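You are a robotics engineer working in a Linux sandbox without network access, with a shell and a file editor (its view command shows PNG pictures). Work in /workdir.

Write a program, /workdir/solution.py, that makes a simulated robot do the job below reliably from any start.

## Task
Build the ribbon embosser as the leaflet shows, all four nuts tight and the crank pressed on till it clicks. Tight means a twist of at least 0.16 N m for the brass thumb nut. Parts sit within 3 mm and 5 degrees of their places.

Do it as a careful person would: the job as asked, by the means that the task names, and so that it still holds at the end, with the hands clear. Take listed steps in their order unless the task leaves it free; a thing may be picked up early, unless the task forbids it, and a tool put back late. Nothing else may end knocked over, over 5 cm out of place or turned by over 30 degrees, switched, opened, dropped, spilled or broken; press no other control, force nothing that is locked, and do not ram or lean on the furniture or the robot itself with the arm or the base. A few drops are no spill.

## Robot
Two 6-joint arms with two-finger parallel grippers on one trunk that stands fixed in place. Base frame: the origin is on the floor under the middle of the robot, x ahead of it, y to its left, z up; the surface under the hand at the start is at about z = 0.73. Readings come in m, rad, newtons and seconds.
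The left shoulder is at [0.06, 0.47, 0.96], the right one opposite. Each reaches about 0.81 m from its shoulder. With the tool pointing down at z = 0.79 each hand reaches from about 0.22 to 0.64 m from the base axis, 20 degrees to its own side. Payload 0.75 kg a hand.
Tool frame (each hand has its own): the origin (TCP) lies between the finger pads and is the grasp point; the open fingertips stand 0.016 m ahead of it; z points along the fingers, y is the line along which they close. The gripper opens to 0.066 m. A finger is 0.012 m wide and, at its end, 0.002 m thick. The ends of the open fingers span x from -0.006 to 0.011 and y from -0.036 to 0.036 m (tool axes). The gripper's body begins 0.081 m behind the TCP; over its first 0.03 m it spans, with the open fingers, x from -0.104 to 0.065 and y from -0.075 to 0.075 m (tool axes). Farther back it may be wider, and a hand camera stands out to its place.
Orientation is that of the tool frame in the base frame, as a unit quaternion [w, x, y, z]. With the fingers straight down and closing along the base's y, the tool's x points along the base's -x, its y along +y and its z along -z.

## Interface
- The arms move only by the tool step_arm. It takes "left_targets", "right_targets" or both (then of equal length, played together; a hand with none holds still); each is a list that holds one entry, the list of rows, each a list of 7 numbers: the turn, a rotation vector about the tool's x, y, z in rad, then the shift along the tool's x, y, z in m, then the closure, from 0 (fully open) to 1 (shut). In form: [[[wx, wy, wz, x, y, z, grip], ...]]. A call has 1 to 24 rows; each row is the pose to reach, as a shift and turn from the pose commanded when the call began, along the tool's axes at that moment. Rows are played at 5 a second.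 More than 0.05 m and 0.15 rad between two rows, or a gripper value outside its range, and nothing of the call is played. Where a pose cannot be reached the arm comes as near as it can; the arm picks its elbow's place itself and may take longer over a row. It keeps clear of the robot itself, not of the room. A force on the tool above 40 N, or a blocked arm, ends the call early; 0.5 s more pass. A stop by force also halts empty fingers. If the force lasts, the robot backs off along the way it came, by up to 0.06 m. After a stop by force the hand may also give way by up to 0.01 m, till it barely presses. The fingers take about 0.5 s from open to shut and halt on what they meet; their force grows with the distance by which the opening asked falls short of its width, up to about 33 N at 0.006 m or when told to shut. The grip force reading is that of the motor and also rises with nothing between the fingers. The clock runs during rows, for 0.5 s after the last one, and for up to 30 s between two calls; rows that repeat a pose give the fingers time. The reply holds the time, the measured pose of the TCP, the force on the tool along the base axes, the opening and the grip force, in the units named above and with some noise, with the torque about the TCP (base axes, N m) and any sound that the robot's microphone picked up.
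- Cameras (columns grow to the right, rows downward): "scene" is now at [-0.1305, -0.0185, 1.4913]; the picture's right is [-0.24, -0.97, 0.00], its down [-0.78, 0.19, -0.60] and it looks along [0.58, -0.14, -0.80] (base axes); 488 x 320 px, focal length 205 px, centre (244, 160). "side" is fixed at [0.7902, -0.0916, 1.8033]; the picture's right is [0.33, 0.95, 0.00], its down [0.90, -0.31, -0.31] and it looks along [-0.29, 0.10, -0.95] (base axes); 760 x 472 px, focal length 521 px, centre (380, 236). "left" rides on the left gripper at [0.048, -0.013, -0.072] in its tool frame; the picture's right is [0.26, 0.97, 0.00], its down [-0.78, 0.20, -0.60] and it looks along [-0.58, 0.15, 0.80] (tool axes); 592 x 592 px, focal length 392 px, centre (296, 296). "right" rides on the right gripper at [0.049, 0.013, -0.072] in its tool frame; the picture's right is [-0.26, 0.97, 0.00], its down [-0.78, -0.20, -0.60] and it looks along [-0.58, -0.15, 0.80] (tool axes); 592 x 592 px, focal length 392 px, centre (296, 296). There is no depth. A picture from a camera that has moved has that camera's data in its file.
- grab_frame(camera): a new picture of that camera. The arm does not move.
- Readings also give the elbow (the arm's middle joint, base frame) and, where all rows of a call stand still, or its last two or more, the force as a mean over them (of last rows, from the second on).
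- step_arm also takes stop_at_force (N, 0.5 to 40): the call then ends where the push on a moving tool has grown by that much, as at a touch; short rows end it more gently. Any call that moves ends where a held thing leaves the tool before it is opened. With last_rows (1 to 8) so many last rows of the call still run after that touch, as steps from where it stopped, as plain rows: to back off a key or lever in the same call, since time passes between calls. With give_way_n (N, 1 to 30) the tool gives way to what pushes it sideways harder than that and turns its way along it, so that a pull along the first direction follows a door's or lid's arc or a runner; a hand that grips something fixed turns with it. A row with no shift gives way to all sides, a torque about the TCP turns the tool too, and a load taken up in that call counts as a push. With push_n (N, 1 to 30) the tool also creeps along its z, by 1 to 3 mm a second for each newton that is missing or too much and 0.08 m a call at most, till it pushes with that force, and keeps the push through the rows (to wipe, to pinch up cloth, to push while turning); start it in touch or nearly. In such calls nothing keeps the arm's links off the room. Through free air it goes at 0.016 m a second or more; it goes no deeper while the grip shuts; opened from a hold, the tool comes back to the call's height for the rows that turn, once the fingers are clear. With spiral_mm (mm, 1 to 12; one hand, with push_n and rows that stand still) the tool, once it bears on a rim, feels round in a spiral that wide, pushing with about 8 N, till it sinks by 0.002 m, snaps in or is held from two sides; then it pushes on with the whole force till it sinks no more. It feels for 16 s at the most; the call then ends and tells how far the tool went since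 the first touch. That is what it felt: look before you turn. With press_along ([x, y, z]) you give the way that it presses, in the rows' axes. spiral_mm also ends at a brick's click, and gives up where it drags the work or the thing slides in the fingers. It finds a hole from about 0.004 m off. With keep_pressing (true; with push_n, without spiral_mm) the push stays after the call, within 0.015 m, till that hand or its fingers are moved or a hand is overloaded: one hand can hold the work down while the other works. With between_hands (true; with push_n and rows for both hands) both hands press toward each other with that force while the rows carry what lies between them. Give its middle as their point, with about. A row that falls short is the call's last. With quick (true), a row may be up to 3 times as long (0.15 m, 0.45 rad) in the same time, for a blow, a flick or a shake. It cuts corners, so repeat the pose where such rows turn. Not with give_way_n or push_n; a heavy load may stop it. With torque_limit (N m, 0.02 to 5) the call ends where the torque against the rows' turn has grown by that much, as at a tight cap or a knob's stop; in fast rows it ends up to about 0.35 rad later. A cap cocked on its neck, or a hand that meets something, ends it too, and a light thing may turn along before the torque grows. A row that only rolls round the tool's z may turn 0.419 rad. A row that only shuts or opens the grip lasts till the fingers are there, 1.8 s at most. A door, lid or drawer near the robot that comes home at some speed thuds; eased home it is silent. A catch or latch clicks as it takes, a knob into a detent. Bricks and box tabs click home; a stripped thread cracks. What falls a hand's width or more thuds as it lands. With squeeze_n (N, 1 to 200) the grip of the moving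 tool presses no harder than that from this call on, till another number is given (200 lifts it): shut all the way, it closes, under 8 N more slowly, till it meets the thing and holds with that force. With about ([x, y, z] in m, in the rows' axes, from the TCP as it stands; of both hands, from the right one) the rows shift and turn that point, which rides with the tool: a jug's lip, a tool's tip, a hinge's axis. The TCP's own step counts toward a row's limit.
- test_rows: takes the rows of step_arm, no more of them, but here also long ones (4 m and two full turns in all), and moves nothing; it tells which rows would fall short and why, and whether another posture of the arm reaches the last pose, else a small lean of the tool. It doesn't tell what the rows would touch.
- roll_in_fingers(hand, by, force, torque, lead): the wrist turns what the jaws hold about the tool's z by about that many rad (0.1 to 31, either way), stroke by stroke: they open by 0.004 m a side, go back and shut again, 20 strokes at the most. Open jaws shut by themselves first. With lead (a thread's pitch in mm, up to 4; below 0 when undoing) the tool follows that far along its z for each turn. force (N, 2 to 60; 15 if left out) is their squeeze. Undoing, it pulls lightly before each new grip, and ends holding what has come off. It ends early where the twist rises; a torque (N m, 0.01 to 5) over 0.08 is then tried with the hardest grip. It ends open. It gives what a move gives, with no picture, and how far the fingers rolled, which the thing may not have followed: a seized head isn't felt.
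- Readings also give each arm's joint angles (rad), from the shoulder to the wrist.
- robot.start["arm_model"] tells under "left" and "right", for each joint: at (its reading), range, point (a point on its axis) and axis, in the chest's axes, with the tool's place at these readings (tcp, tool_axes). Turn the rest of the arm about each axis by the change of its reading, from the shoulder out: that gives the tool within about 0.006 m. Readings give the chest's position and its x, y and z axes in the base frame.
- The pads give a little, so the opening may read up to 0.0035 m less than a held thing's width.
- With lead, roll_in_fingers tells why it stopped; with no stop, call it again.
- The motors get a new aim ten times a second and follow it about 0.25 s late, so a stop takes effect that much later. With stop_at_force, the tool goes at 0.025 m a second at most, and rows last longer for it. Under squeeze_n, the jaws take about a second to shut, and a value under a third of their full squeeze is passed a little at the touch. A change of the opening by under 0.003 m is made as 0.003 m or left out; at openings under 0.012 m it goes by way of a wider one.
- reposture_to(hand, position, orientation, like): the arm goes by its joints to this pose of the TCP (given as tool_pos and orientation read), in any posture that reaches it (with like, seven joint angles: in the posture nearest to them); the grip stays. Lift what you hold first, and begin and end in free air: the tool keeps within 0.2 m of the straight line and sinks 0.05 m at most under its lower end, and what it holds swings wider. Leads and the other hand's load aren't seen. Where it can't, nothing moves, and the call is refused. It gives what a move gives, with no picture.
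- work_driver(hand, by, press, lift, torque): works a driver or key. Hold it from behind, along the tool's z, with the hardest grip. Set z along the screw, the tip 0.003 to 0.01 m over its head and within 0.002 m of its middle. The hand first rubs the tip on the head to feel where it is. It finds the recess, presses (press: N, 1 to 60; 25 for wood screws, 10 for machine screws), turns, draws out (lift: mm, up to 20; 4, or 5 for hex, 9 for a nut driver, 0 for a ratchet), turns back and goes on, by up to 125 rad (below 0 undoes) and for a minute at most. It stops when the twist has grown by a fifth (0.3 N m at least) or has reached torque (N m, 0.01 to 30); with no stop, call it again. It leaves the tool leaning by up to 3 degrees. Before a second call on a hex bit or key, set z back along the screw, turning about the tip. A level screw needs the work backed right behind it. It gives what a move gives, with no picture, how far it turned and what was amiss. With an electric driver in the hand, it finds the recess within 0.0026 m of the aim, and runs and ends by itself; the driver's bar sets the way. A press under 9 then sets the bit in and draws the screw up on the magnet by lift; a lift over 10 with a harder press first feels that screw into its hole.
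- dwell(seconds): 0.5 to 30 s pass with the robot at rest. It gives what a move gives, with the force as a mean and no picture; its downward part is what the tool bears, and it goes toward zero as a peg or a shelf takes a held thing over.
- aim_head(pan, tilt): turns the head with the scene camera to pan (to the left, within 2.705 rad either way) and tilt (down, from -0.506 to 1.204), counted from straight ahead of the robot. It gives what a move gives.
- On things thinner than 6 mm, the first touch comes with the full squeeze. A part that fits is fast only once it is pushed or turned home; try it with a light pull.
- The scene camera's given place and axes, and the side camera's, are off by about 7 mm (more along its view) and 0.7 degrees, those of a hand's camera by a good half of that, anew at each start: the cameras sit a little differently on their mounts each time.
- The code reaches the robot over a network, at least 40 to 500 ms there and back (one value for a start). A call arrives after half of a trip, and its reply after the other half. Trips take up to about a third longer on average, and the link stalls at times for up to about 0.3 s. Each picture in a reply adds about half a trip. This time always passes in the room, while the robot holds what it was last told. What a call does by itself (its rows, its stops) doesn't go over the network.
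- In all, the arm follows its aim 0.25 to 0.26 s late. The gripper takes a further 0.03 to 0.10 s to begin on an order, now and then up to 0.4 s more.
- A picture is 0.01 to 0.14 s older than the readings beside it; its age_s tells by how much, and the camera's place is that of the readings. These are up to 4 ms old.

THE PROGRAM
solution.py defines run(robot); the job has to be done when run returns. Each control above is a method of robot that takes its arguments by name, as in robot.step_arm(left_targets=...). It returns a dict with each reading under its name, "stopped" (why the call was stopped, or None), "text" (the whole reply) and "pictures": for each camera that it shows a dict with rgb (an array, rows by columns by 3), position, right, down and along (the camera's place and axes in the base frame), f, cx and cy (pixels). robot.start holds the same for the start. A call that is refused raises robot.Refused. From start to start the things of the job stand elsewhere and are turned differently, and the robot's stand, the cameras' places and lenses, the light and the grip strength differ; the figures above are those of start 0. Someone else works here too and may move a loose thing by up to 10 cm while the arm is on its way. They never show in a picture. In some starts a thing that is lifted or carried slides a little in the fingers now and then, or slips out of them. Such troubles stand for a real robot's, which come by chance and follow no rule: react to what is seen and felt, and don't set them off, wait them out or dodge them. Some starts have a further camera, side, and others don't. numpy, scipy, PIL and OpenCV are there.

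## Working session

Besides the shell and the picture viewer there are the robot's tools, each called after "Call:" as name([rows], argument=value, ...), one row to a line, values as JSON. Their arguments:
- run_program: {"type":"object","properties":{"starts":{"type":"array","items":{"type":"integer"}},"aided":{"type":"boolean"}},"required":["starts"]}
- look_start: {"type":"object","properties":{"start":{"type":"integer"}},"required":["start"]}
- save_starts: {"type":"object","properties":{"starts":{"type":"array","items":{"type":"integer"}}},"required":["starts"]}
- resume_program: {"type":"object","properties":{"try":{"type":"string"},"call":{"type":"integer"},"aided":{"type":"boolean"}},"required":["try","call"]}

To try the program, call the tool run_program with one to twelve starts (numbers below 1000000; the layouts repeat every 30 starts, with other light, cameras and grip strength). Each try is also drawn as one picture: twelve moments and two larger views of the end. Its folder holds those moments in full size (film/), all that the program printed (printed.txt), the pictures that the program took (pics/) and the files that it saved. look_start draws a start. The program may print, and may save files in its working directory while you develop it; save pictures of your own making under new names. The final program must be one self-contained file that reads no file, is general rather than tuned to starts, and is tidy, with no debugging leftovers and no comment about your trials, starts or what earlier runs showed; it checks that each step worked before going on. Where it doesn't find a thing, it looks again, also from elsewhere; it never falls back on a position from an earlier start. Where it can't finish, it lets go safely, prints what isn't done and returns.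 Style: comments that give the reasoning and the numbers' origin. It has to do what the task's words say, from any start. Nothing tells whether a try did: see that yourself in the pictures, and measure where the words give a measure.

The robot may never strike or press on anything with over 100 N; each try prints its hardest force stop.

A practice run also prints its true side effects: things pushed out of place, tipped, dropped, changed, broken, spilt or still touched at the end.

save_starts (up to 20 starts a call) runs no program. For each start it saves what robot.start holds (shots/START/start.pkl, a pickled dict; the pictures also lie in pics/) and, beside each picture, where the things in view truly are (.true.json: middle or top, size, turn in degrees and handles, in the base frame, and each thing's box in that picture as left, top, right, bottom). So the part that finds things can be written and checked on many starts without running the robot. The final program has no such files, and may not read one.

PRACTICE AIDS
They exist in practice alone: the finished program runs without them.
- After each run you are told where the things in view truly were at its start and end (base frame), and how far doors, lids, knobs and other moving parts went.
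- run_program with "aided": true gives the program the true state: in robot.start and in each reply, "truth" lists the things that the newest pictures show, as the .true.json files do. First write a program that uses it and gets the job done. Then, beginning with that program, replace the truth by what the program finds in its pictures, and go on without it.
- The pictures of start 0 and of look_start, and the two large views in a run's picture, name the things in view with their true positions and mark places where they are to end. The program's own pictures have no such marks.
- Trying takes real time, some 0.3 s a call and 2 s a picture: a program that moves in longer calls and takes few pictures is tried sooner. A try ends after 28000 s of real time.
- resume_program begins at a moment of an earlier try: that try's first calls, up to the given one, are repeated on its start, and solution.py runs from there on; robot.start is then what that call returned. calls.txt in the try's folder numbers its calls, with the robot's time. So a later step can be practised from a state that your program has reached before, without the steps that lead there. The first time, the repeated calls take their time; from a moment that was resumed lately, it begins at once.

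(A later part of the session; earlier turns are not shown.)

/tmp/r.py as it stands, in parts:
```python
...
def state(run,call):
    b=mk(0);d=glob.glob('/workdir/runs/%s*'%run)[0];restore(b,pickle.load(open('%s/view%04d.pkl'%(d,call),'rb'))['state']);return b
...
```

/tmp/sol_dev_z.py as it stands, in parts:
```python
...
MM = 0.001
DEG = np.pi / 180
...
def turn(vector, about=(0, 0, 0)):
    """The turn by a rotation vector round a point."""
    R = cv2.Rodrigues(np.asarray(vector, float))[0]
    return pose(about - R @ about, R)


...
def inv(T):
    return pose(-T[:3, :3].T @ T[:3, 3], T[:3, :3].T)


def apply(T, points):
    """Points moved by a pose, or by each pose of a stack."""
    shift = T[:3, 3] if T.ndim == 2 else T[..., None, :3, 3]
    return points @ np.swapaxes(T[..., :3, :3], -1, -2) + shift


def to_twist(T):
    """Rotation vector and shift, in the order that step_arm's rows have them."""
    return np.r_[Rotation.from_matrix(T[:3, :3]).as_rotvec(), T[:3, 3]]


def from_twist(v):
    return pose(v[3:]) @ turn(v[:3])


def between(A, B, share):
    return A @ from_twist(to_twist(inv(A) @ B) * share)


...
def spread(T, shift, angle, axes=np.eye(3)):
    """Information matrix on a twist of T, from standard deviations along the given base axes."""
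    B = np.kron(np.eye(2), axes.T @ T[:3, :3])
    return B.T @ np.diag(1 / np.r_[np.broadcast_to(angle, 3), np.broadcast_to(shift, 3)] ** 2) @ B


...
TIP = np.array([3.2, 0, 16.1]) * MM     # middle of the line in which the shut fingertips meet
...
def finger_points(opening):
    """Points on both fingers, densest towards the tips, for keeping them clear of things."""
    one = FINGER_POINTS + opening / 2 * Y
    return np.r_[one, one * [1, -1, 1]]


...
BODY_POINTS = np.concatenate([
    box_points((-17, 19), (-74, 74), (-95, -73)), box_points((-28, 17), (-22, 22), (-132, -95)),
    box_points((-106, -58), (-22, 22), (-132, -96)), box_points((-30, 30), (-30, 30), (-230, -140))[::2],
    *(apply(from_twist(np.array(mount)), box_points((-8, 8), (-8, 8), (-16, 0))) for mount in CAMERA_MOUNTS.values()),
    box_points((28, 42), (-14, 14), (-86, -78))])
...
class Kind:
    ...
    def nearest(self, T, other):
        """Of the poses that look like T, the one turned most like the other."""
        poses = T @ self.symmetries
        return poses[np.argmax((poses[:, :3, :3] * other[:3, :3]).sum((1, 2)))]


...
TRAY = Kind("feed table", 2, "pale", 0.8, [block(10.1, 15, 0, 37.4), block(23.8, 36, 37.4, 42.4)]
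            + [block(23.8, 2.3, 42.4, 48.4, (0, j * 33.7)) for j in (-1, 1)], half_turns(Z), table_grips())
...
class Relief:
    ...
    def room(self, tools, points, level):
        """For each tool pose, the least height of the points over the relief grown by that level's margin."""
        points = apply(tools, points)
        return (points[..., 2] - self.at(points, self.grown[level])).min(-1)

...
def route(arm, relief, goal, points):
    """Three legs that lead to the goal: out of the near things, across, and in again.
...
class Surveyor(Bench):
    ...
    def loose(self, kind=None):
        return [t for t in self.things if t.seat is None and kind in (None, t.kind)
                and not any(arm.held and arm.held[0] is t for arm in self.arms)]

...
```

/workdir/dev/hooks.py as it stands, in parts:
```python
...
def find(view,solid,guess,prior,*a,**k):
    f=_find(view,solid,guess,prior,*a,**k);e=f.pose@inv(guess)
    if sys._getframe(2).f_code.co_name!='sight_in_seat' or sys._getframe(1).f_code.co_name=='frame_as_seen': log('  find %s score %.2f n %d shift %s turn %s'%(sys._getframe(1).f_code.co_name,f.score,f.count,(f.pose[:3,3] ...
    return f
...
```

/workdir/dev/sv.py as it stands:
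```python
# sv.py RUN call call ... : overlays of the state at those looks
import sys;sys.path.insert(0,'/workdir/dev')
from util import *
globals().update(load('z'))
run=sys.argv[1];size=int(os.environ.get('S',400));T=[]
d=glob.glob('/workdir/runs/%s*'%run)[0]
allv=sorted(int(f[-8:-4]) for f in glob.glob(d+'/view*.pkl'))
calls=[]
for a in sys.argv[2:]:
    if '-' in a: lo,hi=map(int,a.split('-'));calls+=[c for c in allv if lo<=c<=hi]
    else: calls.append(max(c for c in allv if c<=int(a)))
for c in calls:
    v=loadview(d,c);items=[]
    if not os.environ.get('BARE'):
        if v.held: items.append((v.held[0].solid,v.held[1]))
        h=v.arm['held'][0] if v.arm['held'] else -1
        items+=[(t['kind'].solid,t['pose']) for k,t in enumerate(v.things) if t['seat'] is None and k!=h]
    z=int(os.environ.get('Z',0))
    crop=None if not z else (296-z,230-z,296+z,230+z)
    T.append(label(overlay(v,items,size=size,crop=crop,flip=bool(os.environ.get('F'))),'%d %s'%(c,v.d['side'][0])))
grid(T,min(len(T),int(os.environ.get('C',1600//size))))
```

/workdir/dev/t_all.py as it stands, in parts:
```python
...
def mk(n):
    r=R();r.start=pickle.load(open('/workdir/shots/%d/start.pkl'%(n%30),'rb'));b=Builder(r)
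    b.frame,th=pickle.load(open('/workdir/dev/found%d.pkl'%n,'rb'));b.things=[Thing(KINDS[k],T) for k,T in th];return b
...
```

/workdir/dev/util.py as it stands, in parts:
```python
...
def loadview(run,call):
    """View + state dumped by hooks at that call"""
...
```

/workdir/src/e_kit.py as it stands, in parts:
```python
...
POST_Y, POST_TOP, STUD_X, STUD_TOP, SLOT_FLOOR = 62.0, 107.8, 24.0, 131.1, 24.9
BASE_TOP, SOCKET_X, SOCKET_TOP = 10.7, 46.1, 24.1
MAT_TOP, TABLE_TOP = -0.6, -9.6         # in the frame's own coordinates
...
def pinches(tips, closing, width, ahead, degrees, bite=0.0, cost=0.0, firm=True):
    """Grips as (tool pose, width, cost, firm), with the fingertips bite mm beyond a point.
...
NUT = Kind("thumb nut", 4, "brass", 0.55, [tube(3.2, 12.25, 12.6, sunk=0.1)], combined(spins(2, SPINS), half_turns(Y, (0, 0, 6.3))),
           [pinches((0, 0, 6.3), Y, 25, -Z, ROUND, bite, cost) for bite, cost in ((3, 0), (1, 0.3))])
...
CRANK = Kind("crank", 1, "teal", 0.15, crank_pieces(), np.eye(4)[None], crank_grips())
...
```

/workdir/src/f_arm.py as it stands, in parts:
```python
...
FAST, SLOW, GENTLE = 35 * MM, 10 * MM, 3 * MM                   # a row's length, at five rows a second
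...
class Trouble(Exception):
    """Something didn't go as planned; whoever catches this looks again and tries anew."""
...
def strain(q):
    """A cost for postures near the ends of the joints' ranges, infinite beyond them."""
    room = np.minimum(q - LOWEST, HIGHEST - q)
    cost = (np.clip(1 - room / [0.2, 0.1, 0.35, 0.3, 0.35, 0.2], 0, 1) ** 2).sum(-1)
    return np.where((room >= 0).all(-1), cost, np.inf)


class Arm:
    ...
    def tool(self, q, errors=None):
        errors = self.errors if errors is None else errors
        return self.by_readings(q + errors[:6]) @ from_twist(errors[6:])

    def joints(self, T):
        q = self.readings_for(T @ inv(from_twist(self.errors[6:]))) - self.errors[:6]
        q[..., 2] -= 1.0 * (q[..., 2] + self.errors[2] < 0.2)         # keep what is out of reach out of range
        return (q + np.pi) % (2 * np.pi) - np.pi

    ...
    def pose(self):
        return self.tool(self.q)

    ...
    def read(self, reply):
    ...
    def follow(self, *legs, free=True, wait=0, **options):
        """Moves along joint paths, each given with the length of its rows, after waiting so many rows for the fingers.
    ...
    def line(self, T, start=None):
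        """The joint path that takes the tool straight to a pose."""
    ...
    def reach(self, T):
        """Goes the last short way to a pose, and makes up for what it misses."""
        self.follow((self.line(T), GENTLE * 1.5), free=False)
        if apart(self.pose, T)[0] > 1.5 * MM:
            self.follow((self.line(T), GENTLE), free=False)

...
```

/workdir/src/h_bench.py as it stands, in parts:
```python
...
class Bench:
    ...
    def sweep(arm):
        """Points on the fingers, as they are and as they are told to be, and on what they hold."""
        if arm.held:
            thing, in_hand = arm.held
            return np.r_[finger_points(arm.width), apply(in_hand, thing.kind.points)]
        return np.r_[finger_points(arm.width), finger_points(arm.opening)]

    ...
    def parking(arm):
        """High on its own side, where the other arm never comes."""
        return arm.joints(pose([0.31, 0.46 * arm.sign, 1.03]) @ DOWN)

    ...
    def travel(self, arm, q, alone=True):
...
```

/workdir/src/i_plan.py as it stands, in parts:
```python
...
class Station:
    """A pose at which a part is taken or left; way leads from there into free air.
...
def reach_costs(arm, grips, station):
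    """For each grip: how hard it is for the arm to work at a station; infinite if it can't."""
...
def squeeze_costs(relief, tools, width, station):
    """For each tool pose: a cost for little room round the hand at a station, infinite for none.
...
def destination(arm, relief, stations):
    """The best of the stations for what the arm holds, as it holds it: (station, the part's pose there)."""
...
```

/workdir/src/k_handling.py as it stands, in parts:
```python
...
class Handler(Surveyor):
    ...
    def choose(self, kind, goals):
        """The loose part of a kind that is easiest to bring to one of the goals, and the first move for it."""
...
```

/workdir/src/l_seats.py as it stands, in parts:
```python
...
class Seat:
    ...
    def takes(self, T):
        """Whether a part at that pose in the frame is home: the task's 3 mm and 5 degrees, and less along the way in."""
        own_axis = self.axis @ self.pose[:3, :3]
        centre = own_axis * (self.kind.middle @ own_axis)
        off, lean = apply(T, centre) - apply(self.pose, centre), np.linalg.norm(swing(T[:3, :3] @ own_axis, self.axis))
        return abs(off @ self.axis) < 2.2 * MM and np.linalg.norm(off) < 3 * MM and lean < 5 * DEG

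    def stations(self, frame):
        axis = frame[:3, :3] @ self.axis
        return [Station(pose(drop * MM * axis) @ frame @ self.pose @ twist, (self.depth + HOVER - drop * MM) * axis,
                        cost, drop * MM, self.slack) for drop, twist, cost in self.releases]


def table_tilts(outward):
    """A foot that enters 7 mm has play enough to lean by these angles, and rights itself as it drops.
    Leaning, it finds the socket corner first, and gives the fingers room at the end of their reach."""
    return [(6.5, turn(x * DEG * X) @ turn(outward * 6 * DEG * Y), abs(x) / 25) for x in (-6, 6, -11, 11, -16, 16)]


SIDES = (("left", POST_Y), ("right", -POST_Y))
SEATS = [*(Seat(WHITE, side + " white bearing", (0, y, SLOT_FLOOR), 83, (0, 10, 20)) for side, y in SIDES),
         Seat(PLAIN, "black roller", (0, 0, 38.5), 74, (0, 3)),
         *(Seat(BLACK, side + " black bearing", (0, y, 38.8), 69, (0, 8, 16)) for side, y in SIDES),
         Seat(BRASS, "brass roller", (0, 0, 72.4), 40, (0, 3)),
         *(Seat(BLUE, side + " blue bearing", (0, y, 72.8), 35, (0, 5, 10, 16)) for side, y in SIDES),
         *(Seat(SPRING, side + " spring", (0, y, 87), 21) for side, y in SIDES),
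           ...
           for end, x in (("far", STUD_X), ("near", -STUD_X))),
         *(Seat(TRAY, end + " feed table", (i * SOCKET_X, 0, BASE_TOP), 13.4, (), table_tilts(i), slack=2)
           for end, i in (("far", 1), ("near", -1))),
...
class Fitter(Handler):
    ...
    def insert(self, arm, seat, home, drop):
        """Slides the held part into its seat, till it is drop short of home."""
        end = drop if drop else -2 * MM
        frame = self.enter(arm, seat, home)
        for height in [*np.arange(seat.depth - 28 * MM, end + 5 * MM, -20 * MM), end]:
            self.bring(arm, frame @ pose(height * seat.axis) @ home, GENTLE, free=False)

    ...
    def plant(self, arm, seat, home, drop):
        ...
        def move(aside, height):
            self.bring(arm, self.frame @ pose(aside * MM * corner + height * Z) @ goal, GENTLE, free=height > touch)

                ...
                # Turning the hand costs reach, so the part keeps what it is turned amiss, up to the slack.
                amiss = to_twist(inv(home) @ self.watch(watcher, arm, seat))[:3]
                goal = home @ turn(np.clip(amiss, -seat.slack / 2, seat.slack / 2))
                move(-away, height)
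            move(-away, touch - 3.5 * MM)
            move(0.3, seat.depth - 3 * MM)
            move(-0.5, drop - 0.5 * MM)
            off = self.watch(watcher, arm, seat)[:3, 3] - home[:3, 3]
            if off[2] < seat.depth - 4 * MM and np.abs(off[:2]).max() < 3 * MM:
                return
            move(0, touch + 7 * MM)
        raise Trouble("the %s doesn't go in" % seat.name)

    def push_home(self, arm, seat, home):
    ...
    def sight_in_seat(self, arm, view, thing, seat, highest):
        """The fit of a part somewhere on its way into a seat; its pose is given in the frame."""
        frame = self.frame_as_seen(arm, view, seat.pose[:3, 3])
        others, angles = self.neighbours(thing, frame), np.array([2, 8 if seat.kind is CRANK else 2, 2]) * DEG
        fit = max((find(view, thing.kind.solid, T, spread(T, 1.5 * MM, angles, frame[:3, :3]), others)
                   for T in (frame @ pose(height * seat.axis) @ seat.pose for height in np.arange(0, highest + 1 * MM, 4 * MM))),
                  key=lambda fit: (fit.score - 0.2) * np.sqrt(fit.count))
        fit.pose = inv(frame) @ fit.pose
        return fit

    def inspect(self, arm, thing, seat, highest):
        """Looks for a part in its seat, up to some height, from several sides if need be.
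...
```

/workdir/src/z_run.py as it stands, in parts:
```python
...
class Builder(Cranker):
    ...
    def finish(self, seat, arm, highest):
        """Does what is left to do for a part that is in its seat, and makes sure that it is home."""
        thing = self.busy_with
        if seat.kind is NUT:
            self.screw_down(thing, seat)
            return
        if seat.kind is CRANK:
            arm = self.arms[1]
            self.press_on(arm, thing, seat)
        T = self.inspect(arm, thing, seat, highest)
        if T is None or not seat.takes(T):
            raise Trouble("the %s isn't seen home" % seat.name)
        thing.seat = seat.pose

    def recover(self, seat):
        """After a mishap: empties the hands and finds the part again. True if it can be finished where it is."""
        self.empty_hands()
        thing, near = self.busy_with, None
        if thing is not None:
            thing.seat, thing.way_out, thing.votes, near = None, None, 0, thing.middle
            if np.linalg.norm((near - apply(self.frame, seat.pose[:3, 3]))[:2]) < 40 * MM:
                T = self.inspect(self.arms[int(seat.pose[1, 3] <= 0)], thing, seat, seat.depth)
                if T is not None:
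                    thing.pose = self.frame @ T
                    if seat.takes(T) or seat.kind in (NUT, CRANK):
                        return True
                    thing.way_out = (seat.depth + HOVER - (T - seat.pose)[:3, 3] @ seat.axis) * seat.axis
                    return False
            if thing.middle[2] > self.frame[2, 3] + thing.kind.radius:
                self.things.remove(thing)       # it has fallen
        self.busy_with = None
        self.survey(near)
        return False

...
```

View /workdir/runs/030_start24/film.png

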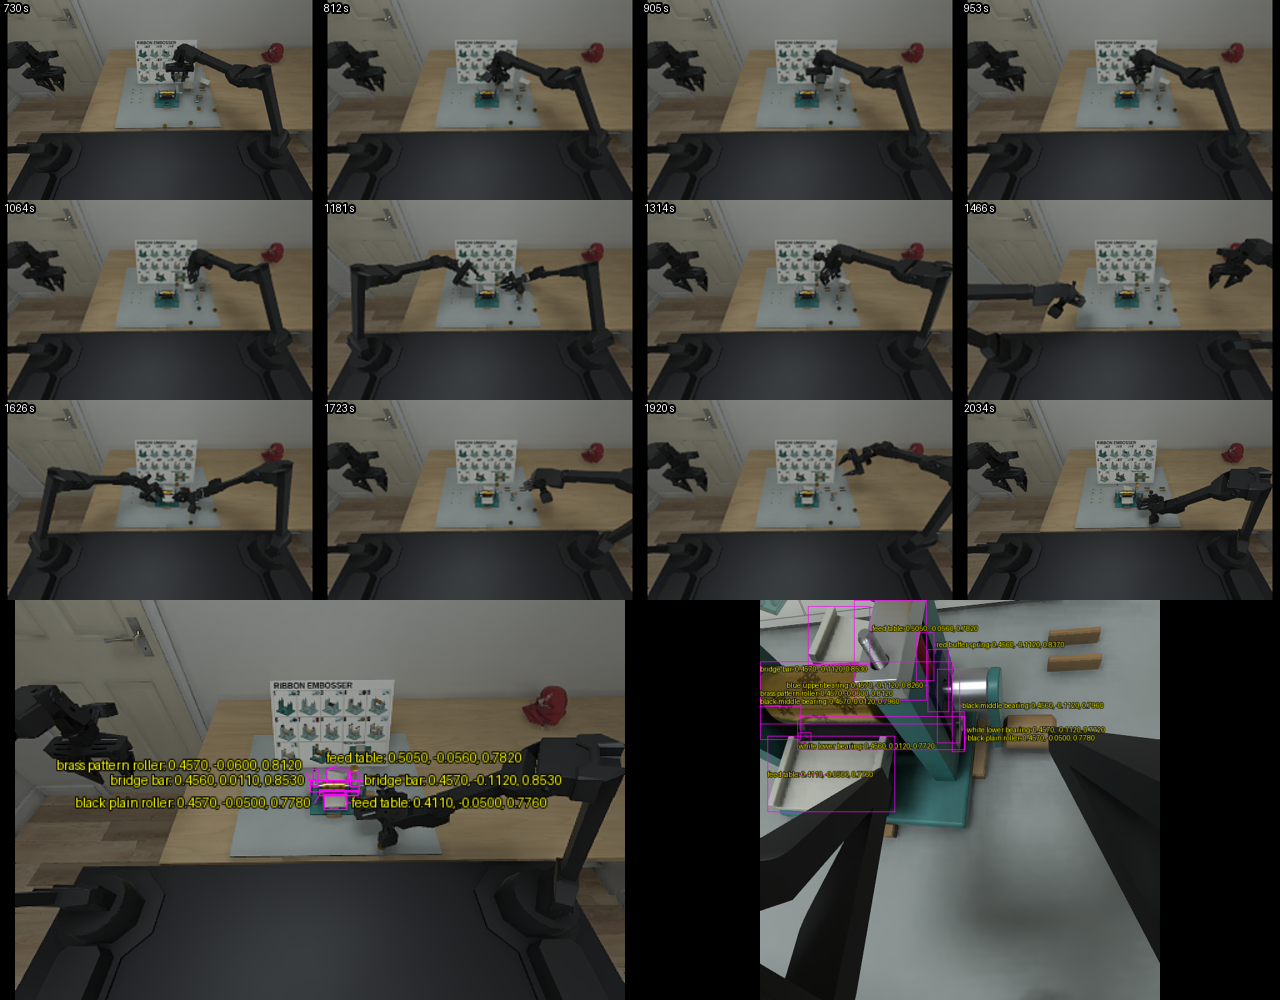

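```bash
cd /workdir; export OMP_NUM_THREADS=1; S=400 BARE=1 C=4 python3 dev/sv.py 030 531 538 544 551; cat dev/t_all.py; cat dev/util.py | head -60; cat /tmp/r.py
```

```text
# offline planning of all seats from surveyed poses
import sys;sys.path.insert(0,'/workdir/dev')
from util import *
globals().update(load('z'))
class R: pass
def mk(n):
    r=R();r.start=pickle.load(open('/workdir/shots/%d/start.pkl'%(n%30),'rb'));b=Builder(r)
    b.frame,th=pickle.load(open('/workdir/dev/found%d.pkl'%n,'rb'));b.things=[Thing(KINDS[k],T) for k,T in th];return b
if __name__=='__main__':
  for n in map(int,sys.argv[1:]):
    b=mk(n);out=[];t0=time.time()
    for seat in SEATS:
        goals=seat.stations(b.frame);s=seat.kind.name[:3]+':'
        for hop in range(5):
            try: t,a,g,sy,st=b.choose(seat.kind,goals)
            except Trouble: s+='FAIL';t=b.loose(seat.kind)[0] if b.loose(seat.kind) else None;break
            tool=t.pose@t.kind.grips[g,sy];s+='%s%d'%(a.side[0].upper(),np.arccos(min(1,-tool[2,2]))/DEG)
            if st in goals: s+='g%d'%goals.index(st) if goals.index(st) else '';break
            a.held=t,inv(t.kind.grips[g,sy]);a.width=t.kind.widths[g];t.pose=destination(a,b.relief(),[st])[1];a.held=None;s+='>'
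        if t: t.seat=seat.pose
        if seat.kind is NUT and t:
            a,tools=best_stroke(b.arms,b.relief([t]),b.frame@seat.pose);s+='[%s%.0f/%d]'%(a.side[0],np.arccos(-tools[0][2,2])/DEG,5*len(tools)-5)
        out.append(s)
    print(n,(b.frame[:2,3]*1e3).round(),'%.0fs'%(time.time()-t0),' '.join(out),flush=True)
import glob,pickle,sys,os,json,time
G={}
def load(upto='z'):
    src=''.join(open(f).read() for f in sorted(glob.glob('/workdir/src/*.py')) if os.path.basename(f)[0]<=upto)
    open('/tmp/sol_dev_%s.py'%upto,'w').write(src)
    exec(compile(src,'/tmp/sol_dev_%s.py'%upto,'exec'),G)
    return {k:v for k,v in G.items() if not k.startswith('__')}
import numpy as np, cv2
np.set_printoptions(precision=2,suppress=True,linewidth=170)
def overlay(view,items,sc=2,crop=None,size=None,gamma=0.7,others=(),flip=False):
    """items: (solid,T); crop 'auto' centres on the first"""
    im=(255*(view.rgb[...,::-1]/255.)**gamma).astype(np.uint8)
    x0=y0=0
    if crop is not None:
        if isinstance(crop,str):
            uv=view.pixel(G['apply'](items[0][1],items[0][0].corners));c=(uv.min(0)+uv.max(0))/2;h=int(min(300,max(uv.max(0)-uv.min(0))*0.65+6))
            c=np.clip(c,0,591);crop=(int(c[0])-h,int(c[1])-h,int(c[0])+h,int(c[1])+h)
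        x0,y0,x1,y1=crop
        im=cv2.copyMakeBorder(im,400,400,400,400,cv2.BORDER_CONSTANT)[y0+400:y1+400,x0+400:x1+400]
    if size: sc=size/im.shape[0]
    im=cv2.resize(im,(size,size) if size else None,fx=sc,fy=sc,interpolation=cv2.INTER_CUBIC)
    cols=[(0,255,255),(255,0,255),(0,255,0),(255,255,0),(0,0,255)]
    for k,(s,T) in enumerate(items):
        p,_=view.edges(s,T,others,pitch=max(1.5,6/sc))
        if len(p):
            for u in view.pixel(G['apply'](T,p)):
                cv2.circle(im,(int(((u[0]-x0+.5)*sc-.5)*8),int(((u[1]-y0+.5)*sc-.5)*8)),6,cols[k%5],-1,cv2.LINE_AA,3)
    return np.ascontiguousarray(im[::-1,::-1]) if flip else im
def label(im,t):
    for k,l in enumerate(str(t).split('\n')): cv2.putText(im,l,(3,14+14*k),0,0.45,(0,0,0),3);cv2.putText(im,l,(3,14+14*k),0,0.45,(255,255,255),1)
    return im
def grid(T,cols,out='/tmp/a.png'):
    T=list(T)
    while len(T)%cols:T.append(T[0]*0)
    cv2.imwrite(out,np.vstack([np.hstack(T[k:k+cols]) for k in range(0,len(T),cols)]))
def shots(run): return pickle.load(open(glob.glob('/workdir/runs/%s*/shots.pkl'%run)[0],'rb'))
def loadview(run,call):
    """View + state dumped by hooks at that call"""
    import glob
    from PIL import Image
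    d=glob.glob('/workdir/runs/%s*'%run)[0] if not run.startswith('/') else run
    v=pickle.load(open('%s/view%04d.pkl'%(d,call),'rb'))
    if 'pic' in v: pic=dict(v['pic'],rgb=cv2.imdecode(v['pic']['rgb'],1))
    else:
        best=None
        for f in glob.glob('%s/pics/*_%s.json'%(d,v['side'])):
            if 'true' in f: continue
            k=int(os.path.basename(f).split('_')[0])
            if True:
                j=json.load(open(f));e=np.linalg.norm(np.array(j['position'])-v['given'][:3,3])+1e-6*abs(k-call)
                if best is None or e<best[0]: best=e,f,j
        pic=dict(best[2],rgb=np.array(Image.open(best[1][:-4]+'png').convert('RGB')))
    view=G['View'](pic);view.camera=v['camera'];view.q=v['q'];view.hand=(G['fingers'](v['width']),v['tool'])
    view.free=1.0-cv2.dilate(view.cover(*view.hand),np.ones((7,7))).astype(np.float32)
    st=v['state'];view.d=v;view.frame=st['frame']
    view.things=[dict(t,kind=G[t['kind']]) for t in st['things']]
    a=st['arms'][v['side']=='right'];view.arm=a
    view.held=None if not a['held'] else (view.things[a['held'][0]]['kind'],v['tool']@a['held'][1])
    return view
def built(view):
import sys;sys.path.insert(0,'/workdir/dev')
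from t_all import *
def restore(b,d):
    b.frame=d['frame'];b.things=[]
    for t in d['things']:
        k=G[t['kind']];n=Thing(k,None);n.__dict__.update(t,kind=k,setbacks=n.setbacks);b.things.append(n)
    for a,s in zip(b.arms,d['arms']):
        a.__dict__.update(s)
        if a.held: a.held=(b.things[a.held[0]],a.held[1])
def state(run,call):
    b=mk(0);d=glob.glob('/workdir/runs/%s*'%run)[0];restore(b,pickle.load(open('%s/view%04d.pkl'%(d,call),'rb'))['state']);return b
if __name__=='__main__':
    b=state('027',484);a=b.arms[1];goals=SEATS[17].stations(b.frame)
    s,T=destination(a,b.relief(),goals);print(goals.index(s));q=a.joints(pose(s.way)@T@inv(a.held[1]));print(a.q,q)
    rel=b.relief();pts=b.sweep(a)
    for name,q0 in(('out',a.q),('in',q)):
      for back, lift in itertools.product((0, 0.03, 0.07), (0, 0.06, 0.14, 0.25, 0.4, 0.6)):
        drawn = a.joints(a.tool(q0) @ pose(-back * Z));path = [q0, drawn, drawn - [0, lift, 0, 0, 0, 0]]
        P=a.tool(a.divided(path,.004,.03)[1:])
        print(name,back,lift,'strain %.1f'%strain(drawn),rel.clear(a.tool(path[-1]),pts,2),'%.1f %.1f'%(rel.room(P,pts,0).min()*1e3,rel.room(P,BODY_POINTS,1).min()*1e3))
```

View /tmp/a.png

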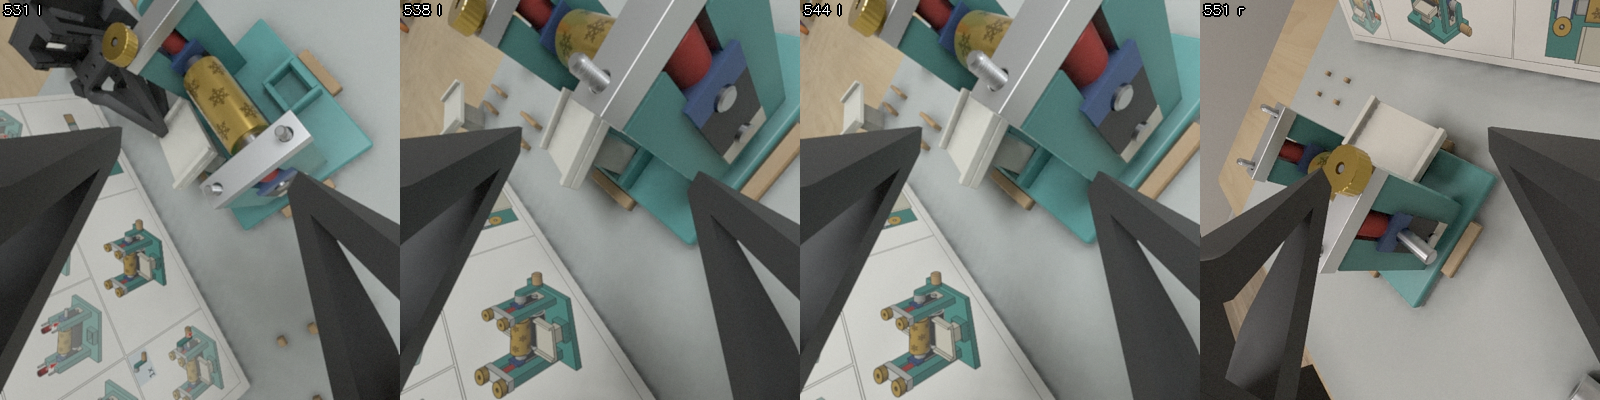

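```bash
cd /workdir; export OMP_NUM_THREADS=1; cat > /tmp/g.py <<'E'
import sys;sys.path.insert(0,'/workdir/dev')
from t_all import *
for n in map(int,sys.argv[1:]):
  for si in (16,17):
    b=mk(n)
    for seat in SEATS[:si]:
        if b.loose(seat.kind): b.loose(seat.kind)[0].seat=seat.pose
    seat=SEATS[si];goals=seat.stations(b.frame)
    for hop in range(5):
        t,a,g,sy,st=b.choose(seat.kind,goals)
        a.held=t,inv(t.kind.grips[g,sy]);a.width=t.kind.widths[g]
        if st in goals: break
        t.pose=destination(a,b.relief(),[st])[1];a.held=None
    st,T=destination(a,b.relief(),goals);tool=T@inv(a.held[1]);home=TRAY.nearest(b.frame@seat.pose,T)
    print(n,b.frame[:2,3],seat.name,a.side,'goal',goals.index(st),'lean',to_twist(inv(home)@T)[:3]/DEG,'q',a.joints(tool),'pitch %.0f'%(np.arcsin(-tool[2,2])/DEG),'head %.0f'%(np.arctan2(tool[1,2],tool[0,2])/DEG),'tip',apply(inv(b.frame)@tool,TIP)*1e3)
    relief=b.relief();pivot=apply(tool,TIP-5*MM*Z)
    for frac in (1,0.7):
      M=between(T,home,frac)@inv(T);out=''
      for share in (1,0.5,0,-0.5):
        U=pose(apply(M,pivot)-pivot)@turn(share*to_twist(M)[:3],pivot)@tool
        q=a.joints(U);out+=' | %.1f sh %.2f el %.2f st %.1f room %.0f %.0f'%(share,q[1],q[2],strain(q),relief.room(U,finger_points(a.width+7*MM),0)*1e3,relief.room(U,BODY_POINTS,1)*1e3)
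      print('  ',frac,out)
E
python3 /tmp/g.py 0 137 35 103 22 27
```

```text
0 [ 0.56 -0.  ] far feed table right goal 5 lean [15.99  5.96  0.84] q [ 0.43  1.21  0.82  1.4   0.81 -0.26] pitch 25 head 76 tip [ 61.22 -39.68  45.98]
   1  | 1.0 sh 1.11 el 0.85 st 0.0 room -71 -38 | 0.5 sh 1.15 el 0.85 st 0.1 room -74 -27 | 0.0 sh 1.20 el 0.83 st 0.6 room -77 2 | -0.5 sh 1.26 el 0.78 st inf room -94 2
   0.7  | 1.0 sh 1.13 el 0.85 st 0.0 room -49 -28 | 0.5 sh 1.16 el 0.85 st 0.2 room -50 0 | 0.0 sh 1.20 el 0.83 st 0.6 room -52 0 | -0.5 sh 1.24 el 0.80 st inf room -33 4
0 [ 0.56 -0.  ] near feed table right goal 0 lean [5.99 5.99 0.31] q [0.66 0.79 1.63 2.28 0.47 1.82] pitch 28 head 61 tip [-50.22 -22.88  59.01]
   1  | 1.0 sh 0.84 el 1.60 st 0.0 room 27 15 | 0.5 sh 0.83 el 1.61 st 0.0 room 27 18 | 0.0 sh 0.82 el 1.62 st 0.0 room 27 21 | -0.5 sh 0.81 el 1.62 st 0.0 room 27 23
   0.7  | 1.0 sh 0.83 el 1.61 st 0.0 room 30 20 | 0.5 sh 0.82 el 1.62 st 0.0 room 30 21 | 0.0 sh 0.81 el 1.62 st 0.0 room 30 23 | -0.5 sh 0.80 el 1.62 st 0.0 room 30 25
137 [ 0.55 -0.  ] far feed table right goal 5 lean [15.99  5.96  0.84] q [ 0.43  1.17  0.91  1.45  0.8  -0.33] pitch 24 head 76 tip [ 61.22 -39.68  45.98]
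   1  | 1.0 sh 1.07 el 0.93 st 0.0 room -71 -38 | 0.5 sh 1.11 el 0.93 st 0.0 room -74 -27 | 0.0 sh 1.16 el 0.91 st 0.1 room -90 -6 | -0.5 sh 1.22 el 0.87 st inf room -94 2
   0.7  | 1.0 sh 1.09 el 0.94 st 0.0 room -49 -28 | 0.5 sh 1.12 el 0.93 st 0.0 room -50 0 | 0.0 sh 1.16 el 0.91 st 0.2 room -52 -0 | -0.5 sh 1.20 el 0.88 st 0.7 room -33 5
137 [ 0.55 -0.  ] near feed table left goal 0 lean [5.99 5.99 0.31] q [-0.58  0.84  1.5  -1.62  0.63 -2.39] pitch 33 head -77 tip [-50.23  33.57  53.16]
   1  | 1.0 sh 0.86 el 1.37 st 0.1 room -38 11 | 0.5 sh 0.85 el 1.42 st 0.0 room -34 37 | 0.0 sh 0.86 el 1.46 st 0.0 room 29 29 | -0.5 sh 0.86 el 1.50 st 0.0 room 28 22
   0.7  | 1.0 sh 0.85 el 1.41 st 0.0 room -26 40 | 0.5 sh 0.85 el 1.44 st 0.0 room 30 35 | 0.0 sh 0.85 el 1.47 st 0.0 room 30 30 | -0.5 sh 0.85 el 1.50 st 0.0 room 29 25
35 [ 0.46 -0.  ] far feed table right goal 0 lean [-5.99  5.99 -0.31] q [0.54 1.05 0.9  0.87 1.11 0.18] pitch 44 head 105 tip [ 50.23 -25.36  59.35]
   1  | 1.0 sh 0.99 el 1.11 st 0.0 room -38 3 | 0.5 sh 1.01 el 1.04 st 0.0 room -31 7 | 0.0 sh 1.04 el 0.95 st 0.0 room 30 -3 | -0.5 sh 1.08 el 0.86 st 0.0 room 30 -4
   0.7  | 1.0 sh 1.00 el 1.05 st 0.0 room -29 8 | 0.5 sh 1.02 el 1.00 st 0.0 room -22 -3 | 0.0 sh 1.04 el 0.94 st 0.0 room 33 -0 | -0.5 sh 1.07 el 0.87 st 0.0 room 33 -2
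35 [ 0.46 -0.  ] near feed table right goal 1 lean [ 5.99 -5.99 -0.31] q [0.71 0.66 1.9  2.08 0.6  1.97] pitch 33 head 76 tip [-50.23 -33.57  53.16]
   1  | 1.0 sh 0.66 el 1.80 st 0.0 room -38 11 | 0.5 sh 0.67 el 1.84 st 0.0 room -32 30 | 0.0 sh 0.68 el 1.87 st 0.0 room 29 29 | -0.5 sh 0.70 el 1.90 st 0.0 room 29 22
   0.7  | 1.0 sh 0.66 el 1.83 st 0.0 room -26 32 | 0.5 sh 0.67 el 1.86 st 0.0 room 30 32 | 0.0 sh 0.68 el 1.88 st 0.0 room 30 30 | -0.5 sh 0.69 el 1.90 st 0.0 room 29 25
103 [ 0.56 -0.05] far feed table right goal 5 lean [-15.99  -5.96   0.84] q [0.35 1.17 0.92 1.42 0.88 2.8 ] pitch 25 head 77 tip [ 72.16 -39.36  44.87]
   1  | 1.0 sh 1.05 el 0.98 st inf room -69 -13 | 0.5 sh 1.10 el 0.96 st 0.2 room -69 -7 | 0.0 sh 1.15 el 0.93 st 0.1 room -47 9 | -0.5 sh 1.22 el 0.88 st 0.9 room -27 3
   0.7  | 1.0 sh 1.08 el 0.97 st 0.4 room -46 -7 | 0.5 sh 1.12 el 0.95 st 0.1 room -47 -0 | 0.0 sh 1.16 el 0.93 st 0.1 room -49 15 | -0.5 sh 1.20 el 0.89 st 0.7 room 26 5
103 [ 0.56 -0.05] near feed table right goal 1 lean [-5.99  5.99 -0.31] q [0.53 0.75 1.72 1.98 0.61 1.99] pitch 30 head 67 tip [-50.28 -34.2   53.58]
   1  | 1.0 sh 0.75 el 1.62 st 0.0 room 30 41 | 0.5 sh 0.76 el 1.66 st 0.0 room 29 33 | 0.0 sh 0.77 el 1.69 st 0.0 room 29 26 | -0.5 sh 0.79 el 1.72 st 0.0 room 28 18
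   0.7  | 1.0 sh 0.75 el 1.65 st 0.0 room 30 37 | 0.5 sh 0.76 el 1.68 st 0.0 room 30 32 | 0.0 sh 0.77 el 1.70 st 0.0 room 30 26 | -0.5 sh 0.78 el 1.72 st 0.0 room 30 21
22 [0.56 0.05] far feed table left goal 0 lean [-5.99  5.99 -0.31] q [-0.37  1.17  0.78 -1.09  0.9   0.06] pitch 34 head -79 tip [72.14 33.75 51.15]
   1  | 1.0 sh 1.09 el 0.90 st 0.0 room -38 -16 | 0.5 sh 1.12 el 0.85 st 0.0 room -33 -8 | 0.0 sh 1.15 el 0.81 st 0.1 room 30 24 | -0.5 sh 1.19 el 0.75 st 0.5 room 30 30
   0.7  | 1.0 sh 1.11 el 0.86 st 0.0 room -33 -9 | 0.5 sh 1.13 el 0.83 st 0.0 room -27 -8 | 0.0 sh 1.16 el 0.80 st 0.1 room 30 25 | -0.5 sh 1.18 el 0.76 st 0.4 room 30 32
22 [0.56 0.05] near feed table right goal 0 lean [-5.99 -5.99  0.31] q [ 0.94  0.87  1.49 -2.33  0.45  0.27] pitch 26 head 34 tip [-50.42 -27.36  61.41]
   1  | 1.0 sh 0.88 el 1.50 st 0.1 room 29 22 | 0.5 sh 0.89 el 1.49 st 0.1 room 29 23 | 0.0 sh 0.89 el 1.49 st 0.0 room 29 17 | -0.5 sh 0.90 el 1.48 st 0.0 room 29 10
   0.7  | 1.0 sh 0.88 el 1.50 st 0.1 room 32 25 | 0.5 sh 0.88 el 1.49 st 0.0 room 32 25 | 0.0 sh 0.89 el 1.49 st 0.0 room 32 20 | -0.5 sh 0.89 el 1.48 st 0.0 room 32 15
27 [ 0.56 -0.15] far feed table right goal 1 lean [-5.99 -5.99  0.31] q [0.18 1.13 0.93 1.21 1.15 2.85] pitch 28 head 86 tip [ 72.06 -31.71  50.64]
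   1  | 1.0 sh 1.04 el 1.06 st 0.0 room -40 4 | 0.5 sh 1.08 el 1.01 st 0.0 room -40 28 | 0.0 sh 1.12 el 0.96 st 0.1 room 29 22 | -0.5 sh 1.16 el 0.91 st 0.4 room 29 16
   0.7  | 1.0 sh 1.07 el 1.02 st 0.0 room -19 30 | 0.5 sh 1.09 el 0.99 st 0.0 room -19 27 | 0.0 sh 1.12 el 0.95 st 0.1 room 29 23 | -0.5 sh 1.15 el 0.91 st 0.3 room 29 18
27 [ 0.56 -0.15] near feed table right goal 0 lean [5.99 5.99 0.31] q [0.38 0.59 1.89 1.65 0.52 2.12] pitch 41 head 63 tip [-50.28 -25.89  59.89]
   1  | 1.0 sh 0.65 el 1.84 st 0.0 room 30 41 | 0.5 sh 0.63 el 1.86 st 0.0 room 30 44 | 0.0 sh 0.62 el 1.88 st 0.0 room 30 47 | -0.5 sh 0.60 el 1.90 st 0.0 room 30 16
   0.7  | 1.0 sh 0.63 el 1.86 st 0.0 room 33 46 | 0.5 sh 0.62 el 1.87 st 0.0 room 33 48 | 0.0 sh 0.61 el 1.88 st 0.0 room 33 50 | -0.5 sh 0.60 el 1.90 st 0.0 room 33 18
```

```bash
cd /workdir; export OMP_NUM_THREADS=1; cat > dev/ed.py <<'E'
def sub(f,a,b):
    f='/workdir/src/'+f if not f.startswith(('/','dev')) else f
    s=open(f).read(); assert s.count(a)==1,(f,a,s.count(a)); open(f,'w').write(s.replace(a,b))
E
python3 - <<'E'
import sys;sys.path.insert(0,'dev')
from ed import sub
sub('e_kit.py','BASE_TOP, SOCKET_X, SOCKET_TOP = 10.7, 46.1, 24.1','BASE_TOP, SOCKET_X, SOCKET_FLOOR, SOCKET_TOP = 10.7, 46.1, 12.6, 24.1')
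sub('l_seats.py','''    """A foot that enters 7 mm has play enough to lean by these angles, and rights itself as it drops.
    Leaning, it finds the socket corner first, and gives the fingers room at the end of their reach."""
    return [(6.5, turn''','''    """Leaning by these angles, a foot finds its socket corner first, and the fingers have room at the end of their reach."""
    return [(4.5, turn''')
sub('l_seats.py','(i * SOCKET_X, 0, BASE_TOP), 13.4,','(i * SOCKET_X, 0, SOCKET_FLOOR), 11.5,')
sub('l_seats.py','''            if off[2] < seat.depth - 4 * MM and np.abs(off[:2]).max() < 3 * MM:
                return
            move(0, touch + 7 * MM)
        raise Trouble("the %s doesn't go in" % seat.name)
''','''            if off[2] < touch - 6.8 * MM and np.abs(off[:2]).max() < 3 * MM:        # no rim is under the foot
                return
            move(0, touch + 7 * MM)
        raise Trouble("the %s doesn't go in" % seat.name)

    def rock(self, thing, seat):
        """Frees a feed table that has wedged leaning in its socket. Returns the arm that did so.

        Shut fingers bring a rail to where it belongs: the lower one from the side, or the higher from above.
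        """
        relief, options = self.relief([thing]), []
        for arm, place in itertools.product(self.arms, self.frame @ seat.pose @ TRAY.symmetries):
            lower = thing.pose[:3, 2] @ place[:3, 1] < 0
            end, way = np.array([(0, 1, 0), (0, -16, 0)] if lower else [(0, 12, 5.5), (0, 0, 14)]) * MM
            station = Station(place @ pose(end), place[:3, :3] @ way)
            costs = reach_costs(arm, RAIL_TOUCHES, station)
            for tool, cost in zip(station.pose @ RAIL_TOUCHES[costs < np.inf], costs[costs < np.inf]):
                options.append((cost + squeeze_costs(relief, tool[None], 0, station)[0], arm, tool, pose(station.way) @ tool))
        cost, arm, tool, before = min(options, key=lambda option: option[0], default=(np.inf, None, None, None))
        if not np.isfinite(cost):
            raise Trouble("the %s leans out of reach" % seat.name)
        arm.opening = 0
        self.travel(arm, arm.joints(before))
        arm.reach(before)
        arm.follow((arm.line(tool), GENTLE), free=False)
        arm.follow((arm.line(before, tool), SLOW))
        return arm
''')
sub('l_seats.py','''SIDES = (("left", POST_Y)''','''# Tool poses with the shut fingertips at the outer face of a feed table's right rail.
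RAIL_TOUCHES = np.array([tool for pitch, x, angle in itertools.product((20 * DEG, 30 * DEG, 40 * DEG), range(-20, 21, 10), range(-45, 46, 9))
                         for tool, *_ in pinches((x, -36, 43), apply(turn(-pitch * X), Z), 0, apply(turn(-pitch * X), Y), [angle],
                                                 -4.9 * abs(np.sin(angle * DEG)))])
SIDES = (("left", POST_Y)''')
sub('l_seats.py','''        fit = max((find(view, thing.kind.solid, T, spread(T, 1.5 * MM, angles, frame[:3, :3]), others)
                   for T in (frame @ pose(height * seat.axis) @ seat.pose for height in np.arange(0, highest + 1 * MM, 4 * MM))),
                  key=lambda fit: (fit.score - 0.2) * np.sqrt(fit.count))
''','''        guesses = [frame @ pose(height * seat.axis) @ seat.pose for height in np.arange(0, highest + 1 * MM, 4 * MM)]
        if seat.kind is TRAY:       # or leaning as far as the socket lets it
            guesses += [frame @ seat.pose @ from_twist(np.array([x * DEG, y * DEG, 0, 0, 0, 3 * MM]))
                        for x, y in itertools.product((-8, 0, 8), (-5, 0, 5))]
        fit = max((find(view, thing.kind.solid, T, spread(T, 1.5 * MM, angles, frame[:3, :3]), others) for T in guesses),
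                  key=lambda fit: (fit.score - 0.2) * np.sqrt(fit.count))
''')
sub('z_run.py','''        T = self.inspect(arm, thing, seat, highest)
        if T is None or not seat.takes(T):
''','''        T = self.inspect(arm, thing, seat, highest)
        for _ in range(3):
            if seat.kind is TRAY and T is not None and not seat.takes(T):
                thing.pose = self.frame @ T
                T = self.inspect(self.rock(thing, seat), thing, seat, highest)
        if T is None or not seat.takes(T):
''')
sub('z_run.py','seat.kind in (NUT, CRANK):','seat.kind in (NUT, TRAY, CRANK):')
E
cat > /tmp/g.py <<'E'
import sys;sys.path.insert(0,'/workdir/dev');sys.path.insert(0,'/tmp')
from r import *
for c in (534,538,541,544,548,551,553,658):
    b=state('030',c);v=loadview('030',c);a=b.arms[v.d['side']=='right'];seat=SEATS[16 if c<600 else 17]
    t=min([t for t in b.things if t.kind is TRAY],key=lambda t:np.linalg.norm(t.middle-apply(b.frame,seat.pose[:3,3])))
    t0=time.time();f=b.sight_in_seat(a,v,t,seat,0.0125);print(c,'%.2f'%f.score,f.count,(f.pose[:3,3]-seat.pose[:3,3])*1e3,to_twist(f.pose)[:3]/DEG,seat.takes(f.pose),'%.1fs'%(time.time()-t0))
for n in (0,137,35,103,22,27):
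  for si in (16,17):
   for lean in (-8,8):
    b=mk(n)
    for seat in SEATS[:si]:
        if b.loose(seat.kind): b.loose(seat.kind)[0].seat=seat.pose
    seat=SEATS[si];t=b.loose(TRAY)[0];t.pose=b.frame@seat.pose@pose(3*MM*Z)@turn(lean*DEG*X)
    for a in b.arms: a.q=b.parking(a);a.reach=a.follow=lambda *a,**k:None;a.line=lambda *a:None
    def tv(a,q):
        route(a,b.relief(),q,b.sweep(a));T=inv(b.frame)@a.tool(q);print(n,seat.name,lean,a.side,q,apply(T,TIP)*1e3,T[:3,2],'%.1fs'%(time.time()-t0))
    b.travel=tv;t0=time.time()
    try: b.rock(t,seat)
    except Trouble as e: print(n,seat.name,lean,e)
E
python3 /tmp/g.py
```

```text
534 0.70 273 [ 0.64 -1.04  3.81] [16.29  6.93  1.  ] False 1.1s
538 0.59 298 [-0.83 -1.55  5.28] [16.32  7.65  0.18] False 1.1s
541 0.47 333 [ 0.74 -0.18  5.13] [14.85  7.08 -0.01] False 1.2s
544 0.59 295 [-0.8  -1.43  5.37] [16.36  7.59  0.39] False 1.1s
548 0.49 141 [1.82 0.01 4.34] [12.52  6.99 -0.93] False 1.0s
551 0.63 210 [ 0.43 -0.9   2.38] [12.04  5.61  0.23] False 1.0s
553 0.53 229 [ 1.94 -0.23  3.74] [15.37  7.46  0.81] False 1.1s
658 0.81 442 [0.02 1.04 0.07] [ 0.41 -0.27  0.05] True 1.3s
0 far feed table -8 the far feed table leans out of reach
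0 far feed table 8 the far feed table leans out of reach
0 near feed table -8 left [-0.56  0.79  1.49 -1.34  0.61 -2.71] [-56.22  51.58  56.09] [ 0.16 -0.76 -0.63] 0.8s
0 near feed table 8 right [0.57 0.76 1.55 1.39 0.59 2.66] [-66.22 -51.58  56.09] [ 0.16  0.76 -0.63] 0.7s
137 far feed table -8 the far feed table leans out of reach
137 far feed table 8 right [ 0.41  1.17  0.81  1.23  0.87 -0.21] [ 65.98 -51.66  55.98] [ 0.16  0.86 -0.49] 0.6s
137 near feed table -8 left [-0.57  0.78  1.52 -1.36  0.6  -2.69] [-56.22  51.58  56.09] [ 0.16 -0.76 -0.63] 0.8s
137 near feed table 8 right [0.57 0.74 1.59 1.43 0.58 2.61] [-66.22 -51.58  56.09] [ 0.16  0.76 -0.63] 0.8s
35 far feed table -8 left [-0.49  1.03  1.   -1.    1.09  0.08] [56.22 51.58 56.09] [-0.16 -0.76 -0.63] 0.8s
35 far feed table 8 right [ 0.47  0.99  1.07  1.02  1.06 -0.11] [ 56.22 -51.58  56.09] [-0.16  0.76 -0.63] 0.8s
35 near feed table -8 left [-0.7   0.61  1.89 -1.77  0.52 -2.31] [-56.22  51.58  56.09] [ 0.16 -0.76 -0.63] 0.9s
35 near feed table 8 right [0.7  0.59 1.92 1.83 0.51 2.27] [-56.22 -51.58  56.09] [ 0.16  0.76 -0.63] 0.9s
103 far feed table -8 the far feed table leans out of reach
103 far feed table 8 right [ 0.34  1.14  0.87  1.23  0.94 -0.28] [ 65.98 -51.66  55.98] [ 0.16  0.86 -0.49] 0.6s
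103 near feed table -8 right [ 0.53  0.71  1.57  1.32  0.64 -0.45] [-66.22 -24.58  75.59] [ 0.16  0.76 -0.63] 0.7s
103 near feed table 8 right [0.48 0.71 1.66 1.41 0.66 2.54] [-66.22 -51.58  56.09] [ 0.16  0.76 -0.63] 0.7s
22 far feed table -8 left [-0.3   1.17  0.92 -1.48  1.    0.48] [65.98 51.71 55.86] [ 0.16 -0.93 -0.34] 0.6s
22 far feed table 8 the far feed table leans out of reach
22 near feed table -8 left [-0.47  0.72  1.64 -1.4   0.66 -2.55] [-56.22  51.58  56.09] [ 0.16 -0.76 -0.63] 0.7s
22 near feed table 8 right [ 0.65  0.84  1.37  1.27  0.56 -0.28] [-66.22 -51.58  56.09] [ 0.16  0.76 -0.63] 0.7s
27 far feed table -8 right [ 0.19  1.14  0.8   1.12  1.23 -0.24] [ 66.1 -24.   75.1] [-0.    0.87 -0.5 ] 0.6s
27 far feed table 8 right [ 0.14  1.16  0.83  1.13  1.25 -0.31] [ 66.1 -51.   55.6] [ 0.    0.87 -0.5 ] 0.5s
27 near feed table -8 right [0.32 0.59 1.82 1.38 0.75 2.44] [-66.22 -24.58  75.59] [ 0.16  0.76 -0.63] 0.7s
27 near feed table 8 right [0.24 0.69 1.71 1.18 0.94 2.53] [-66.1 -51.   55.6] [-0.    0.77 -0.64] 0.7s
```

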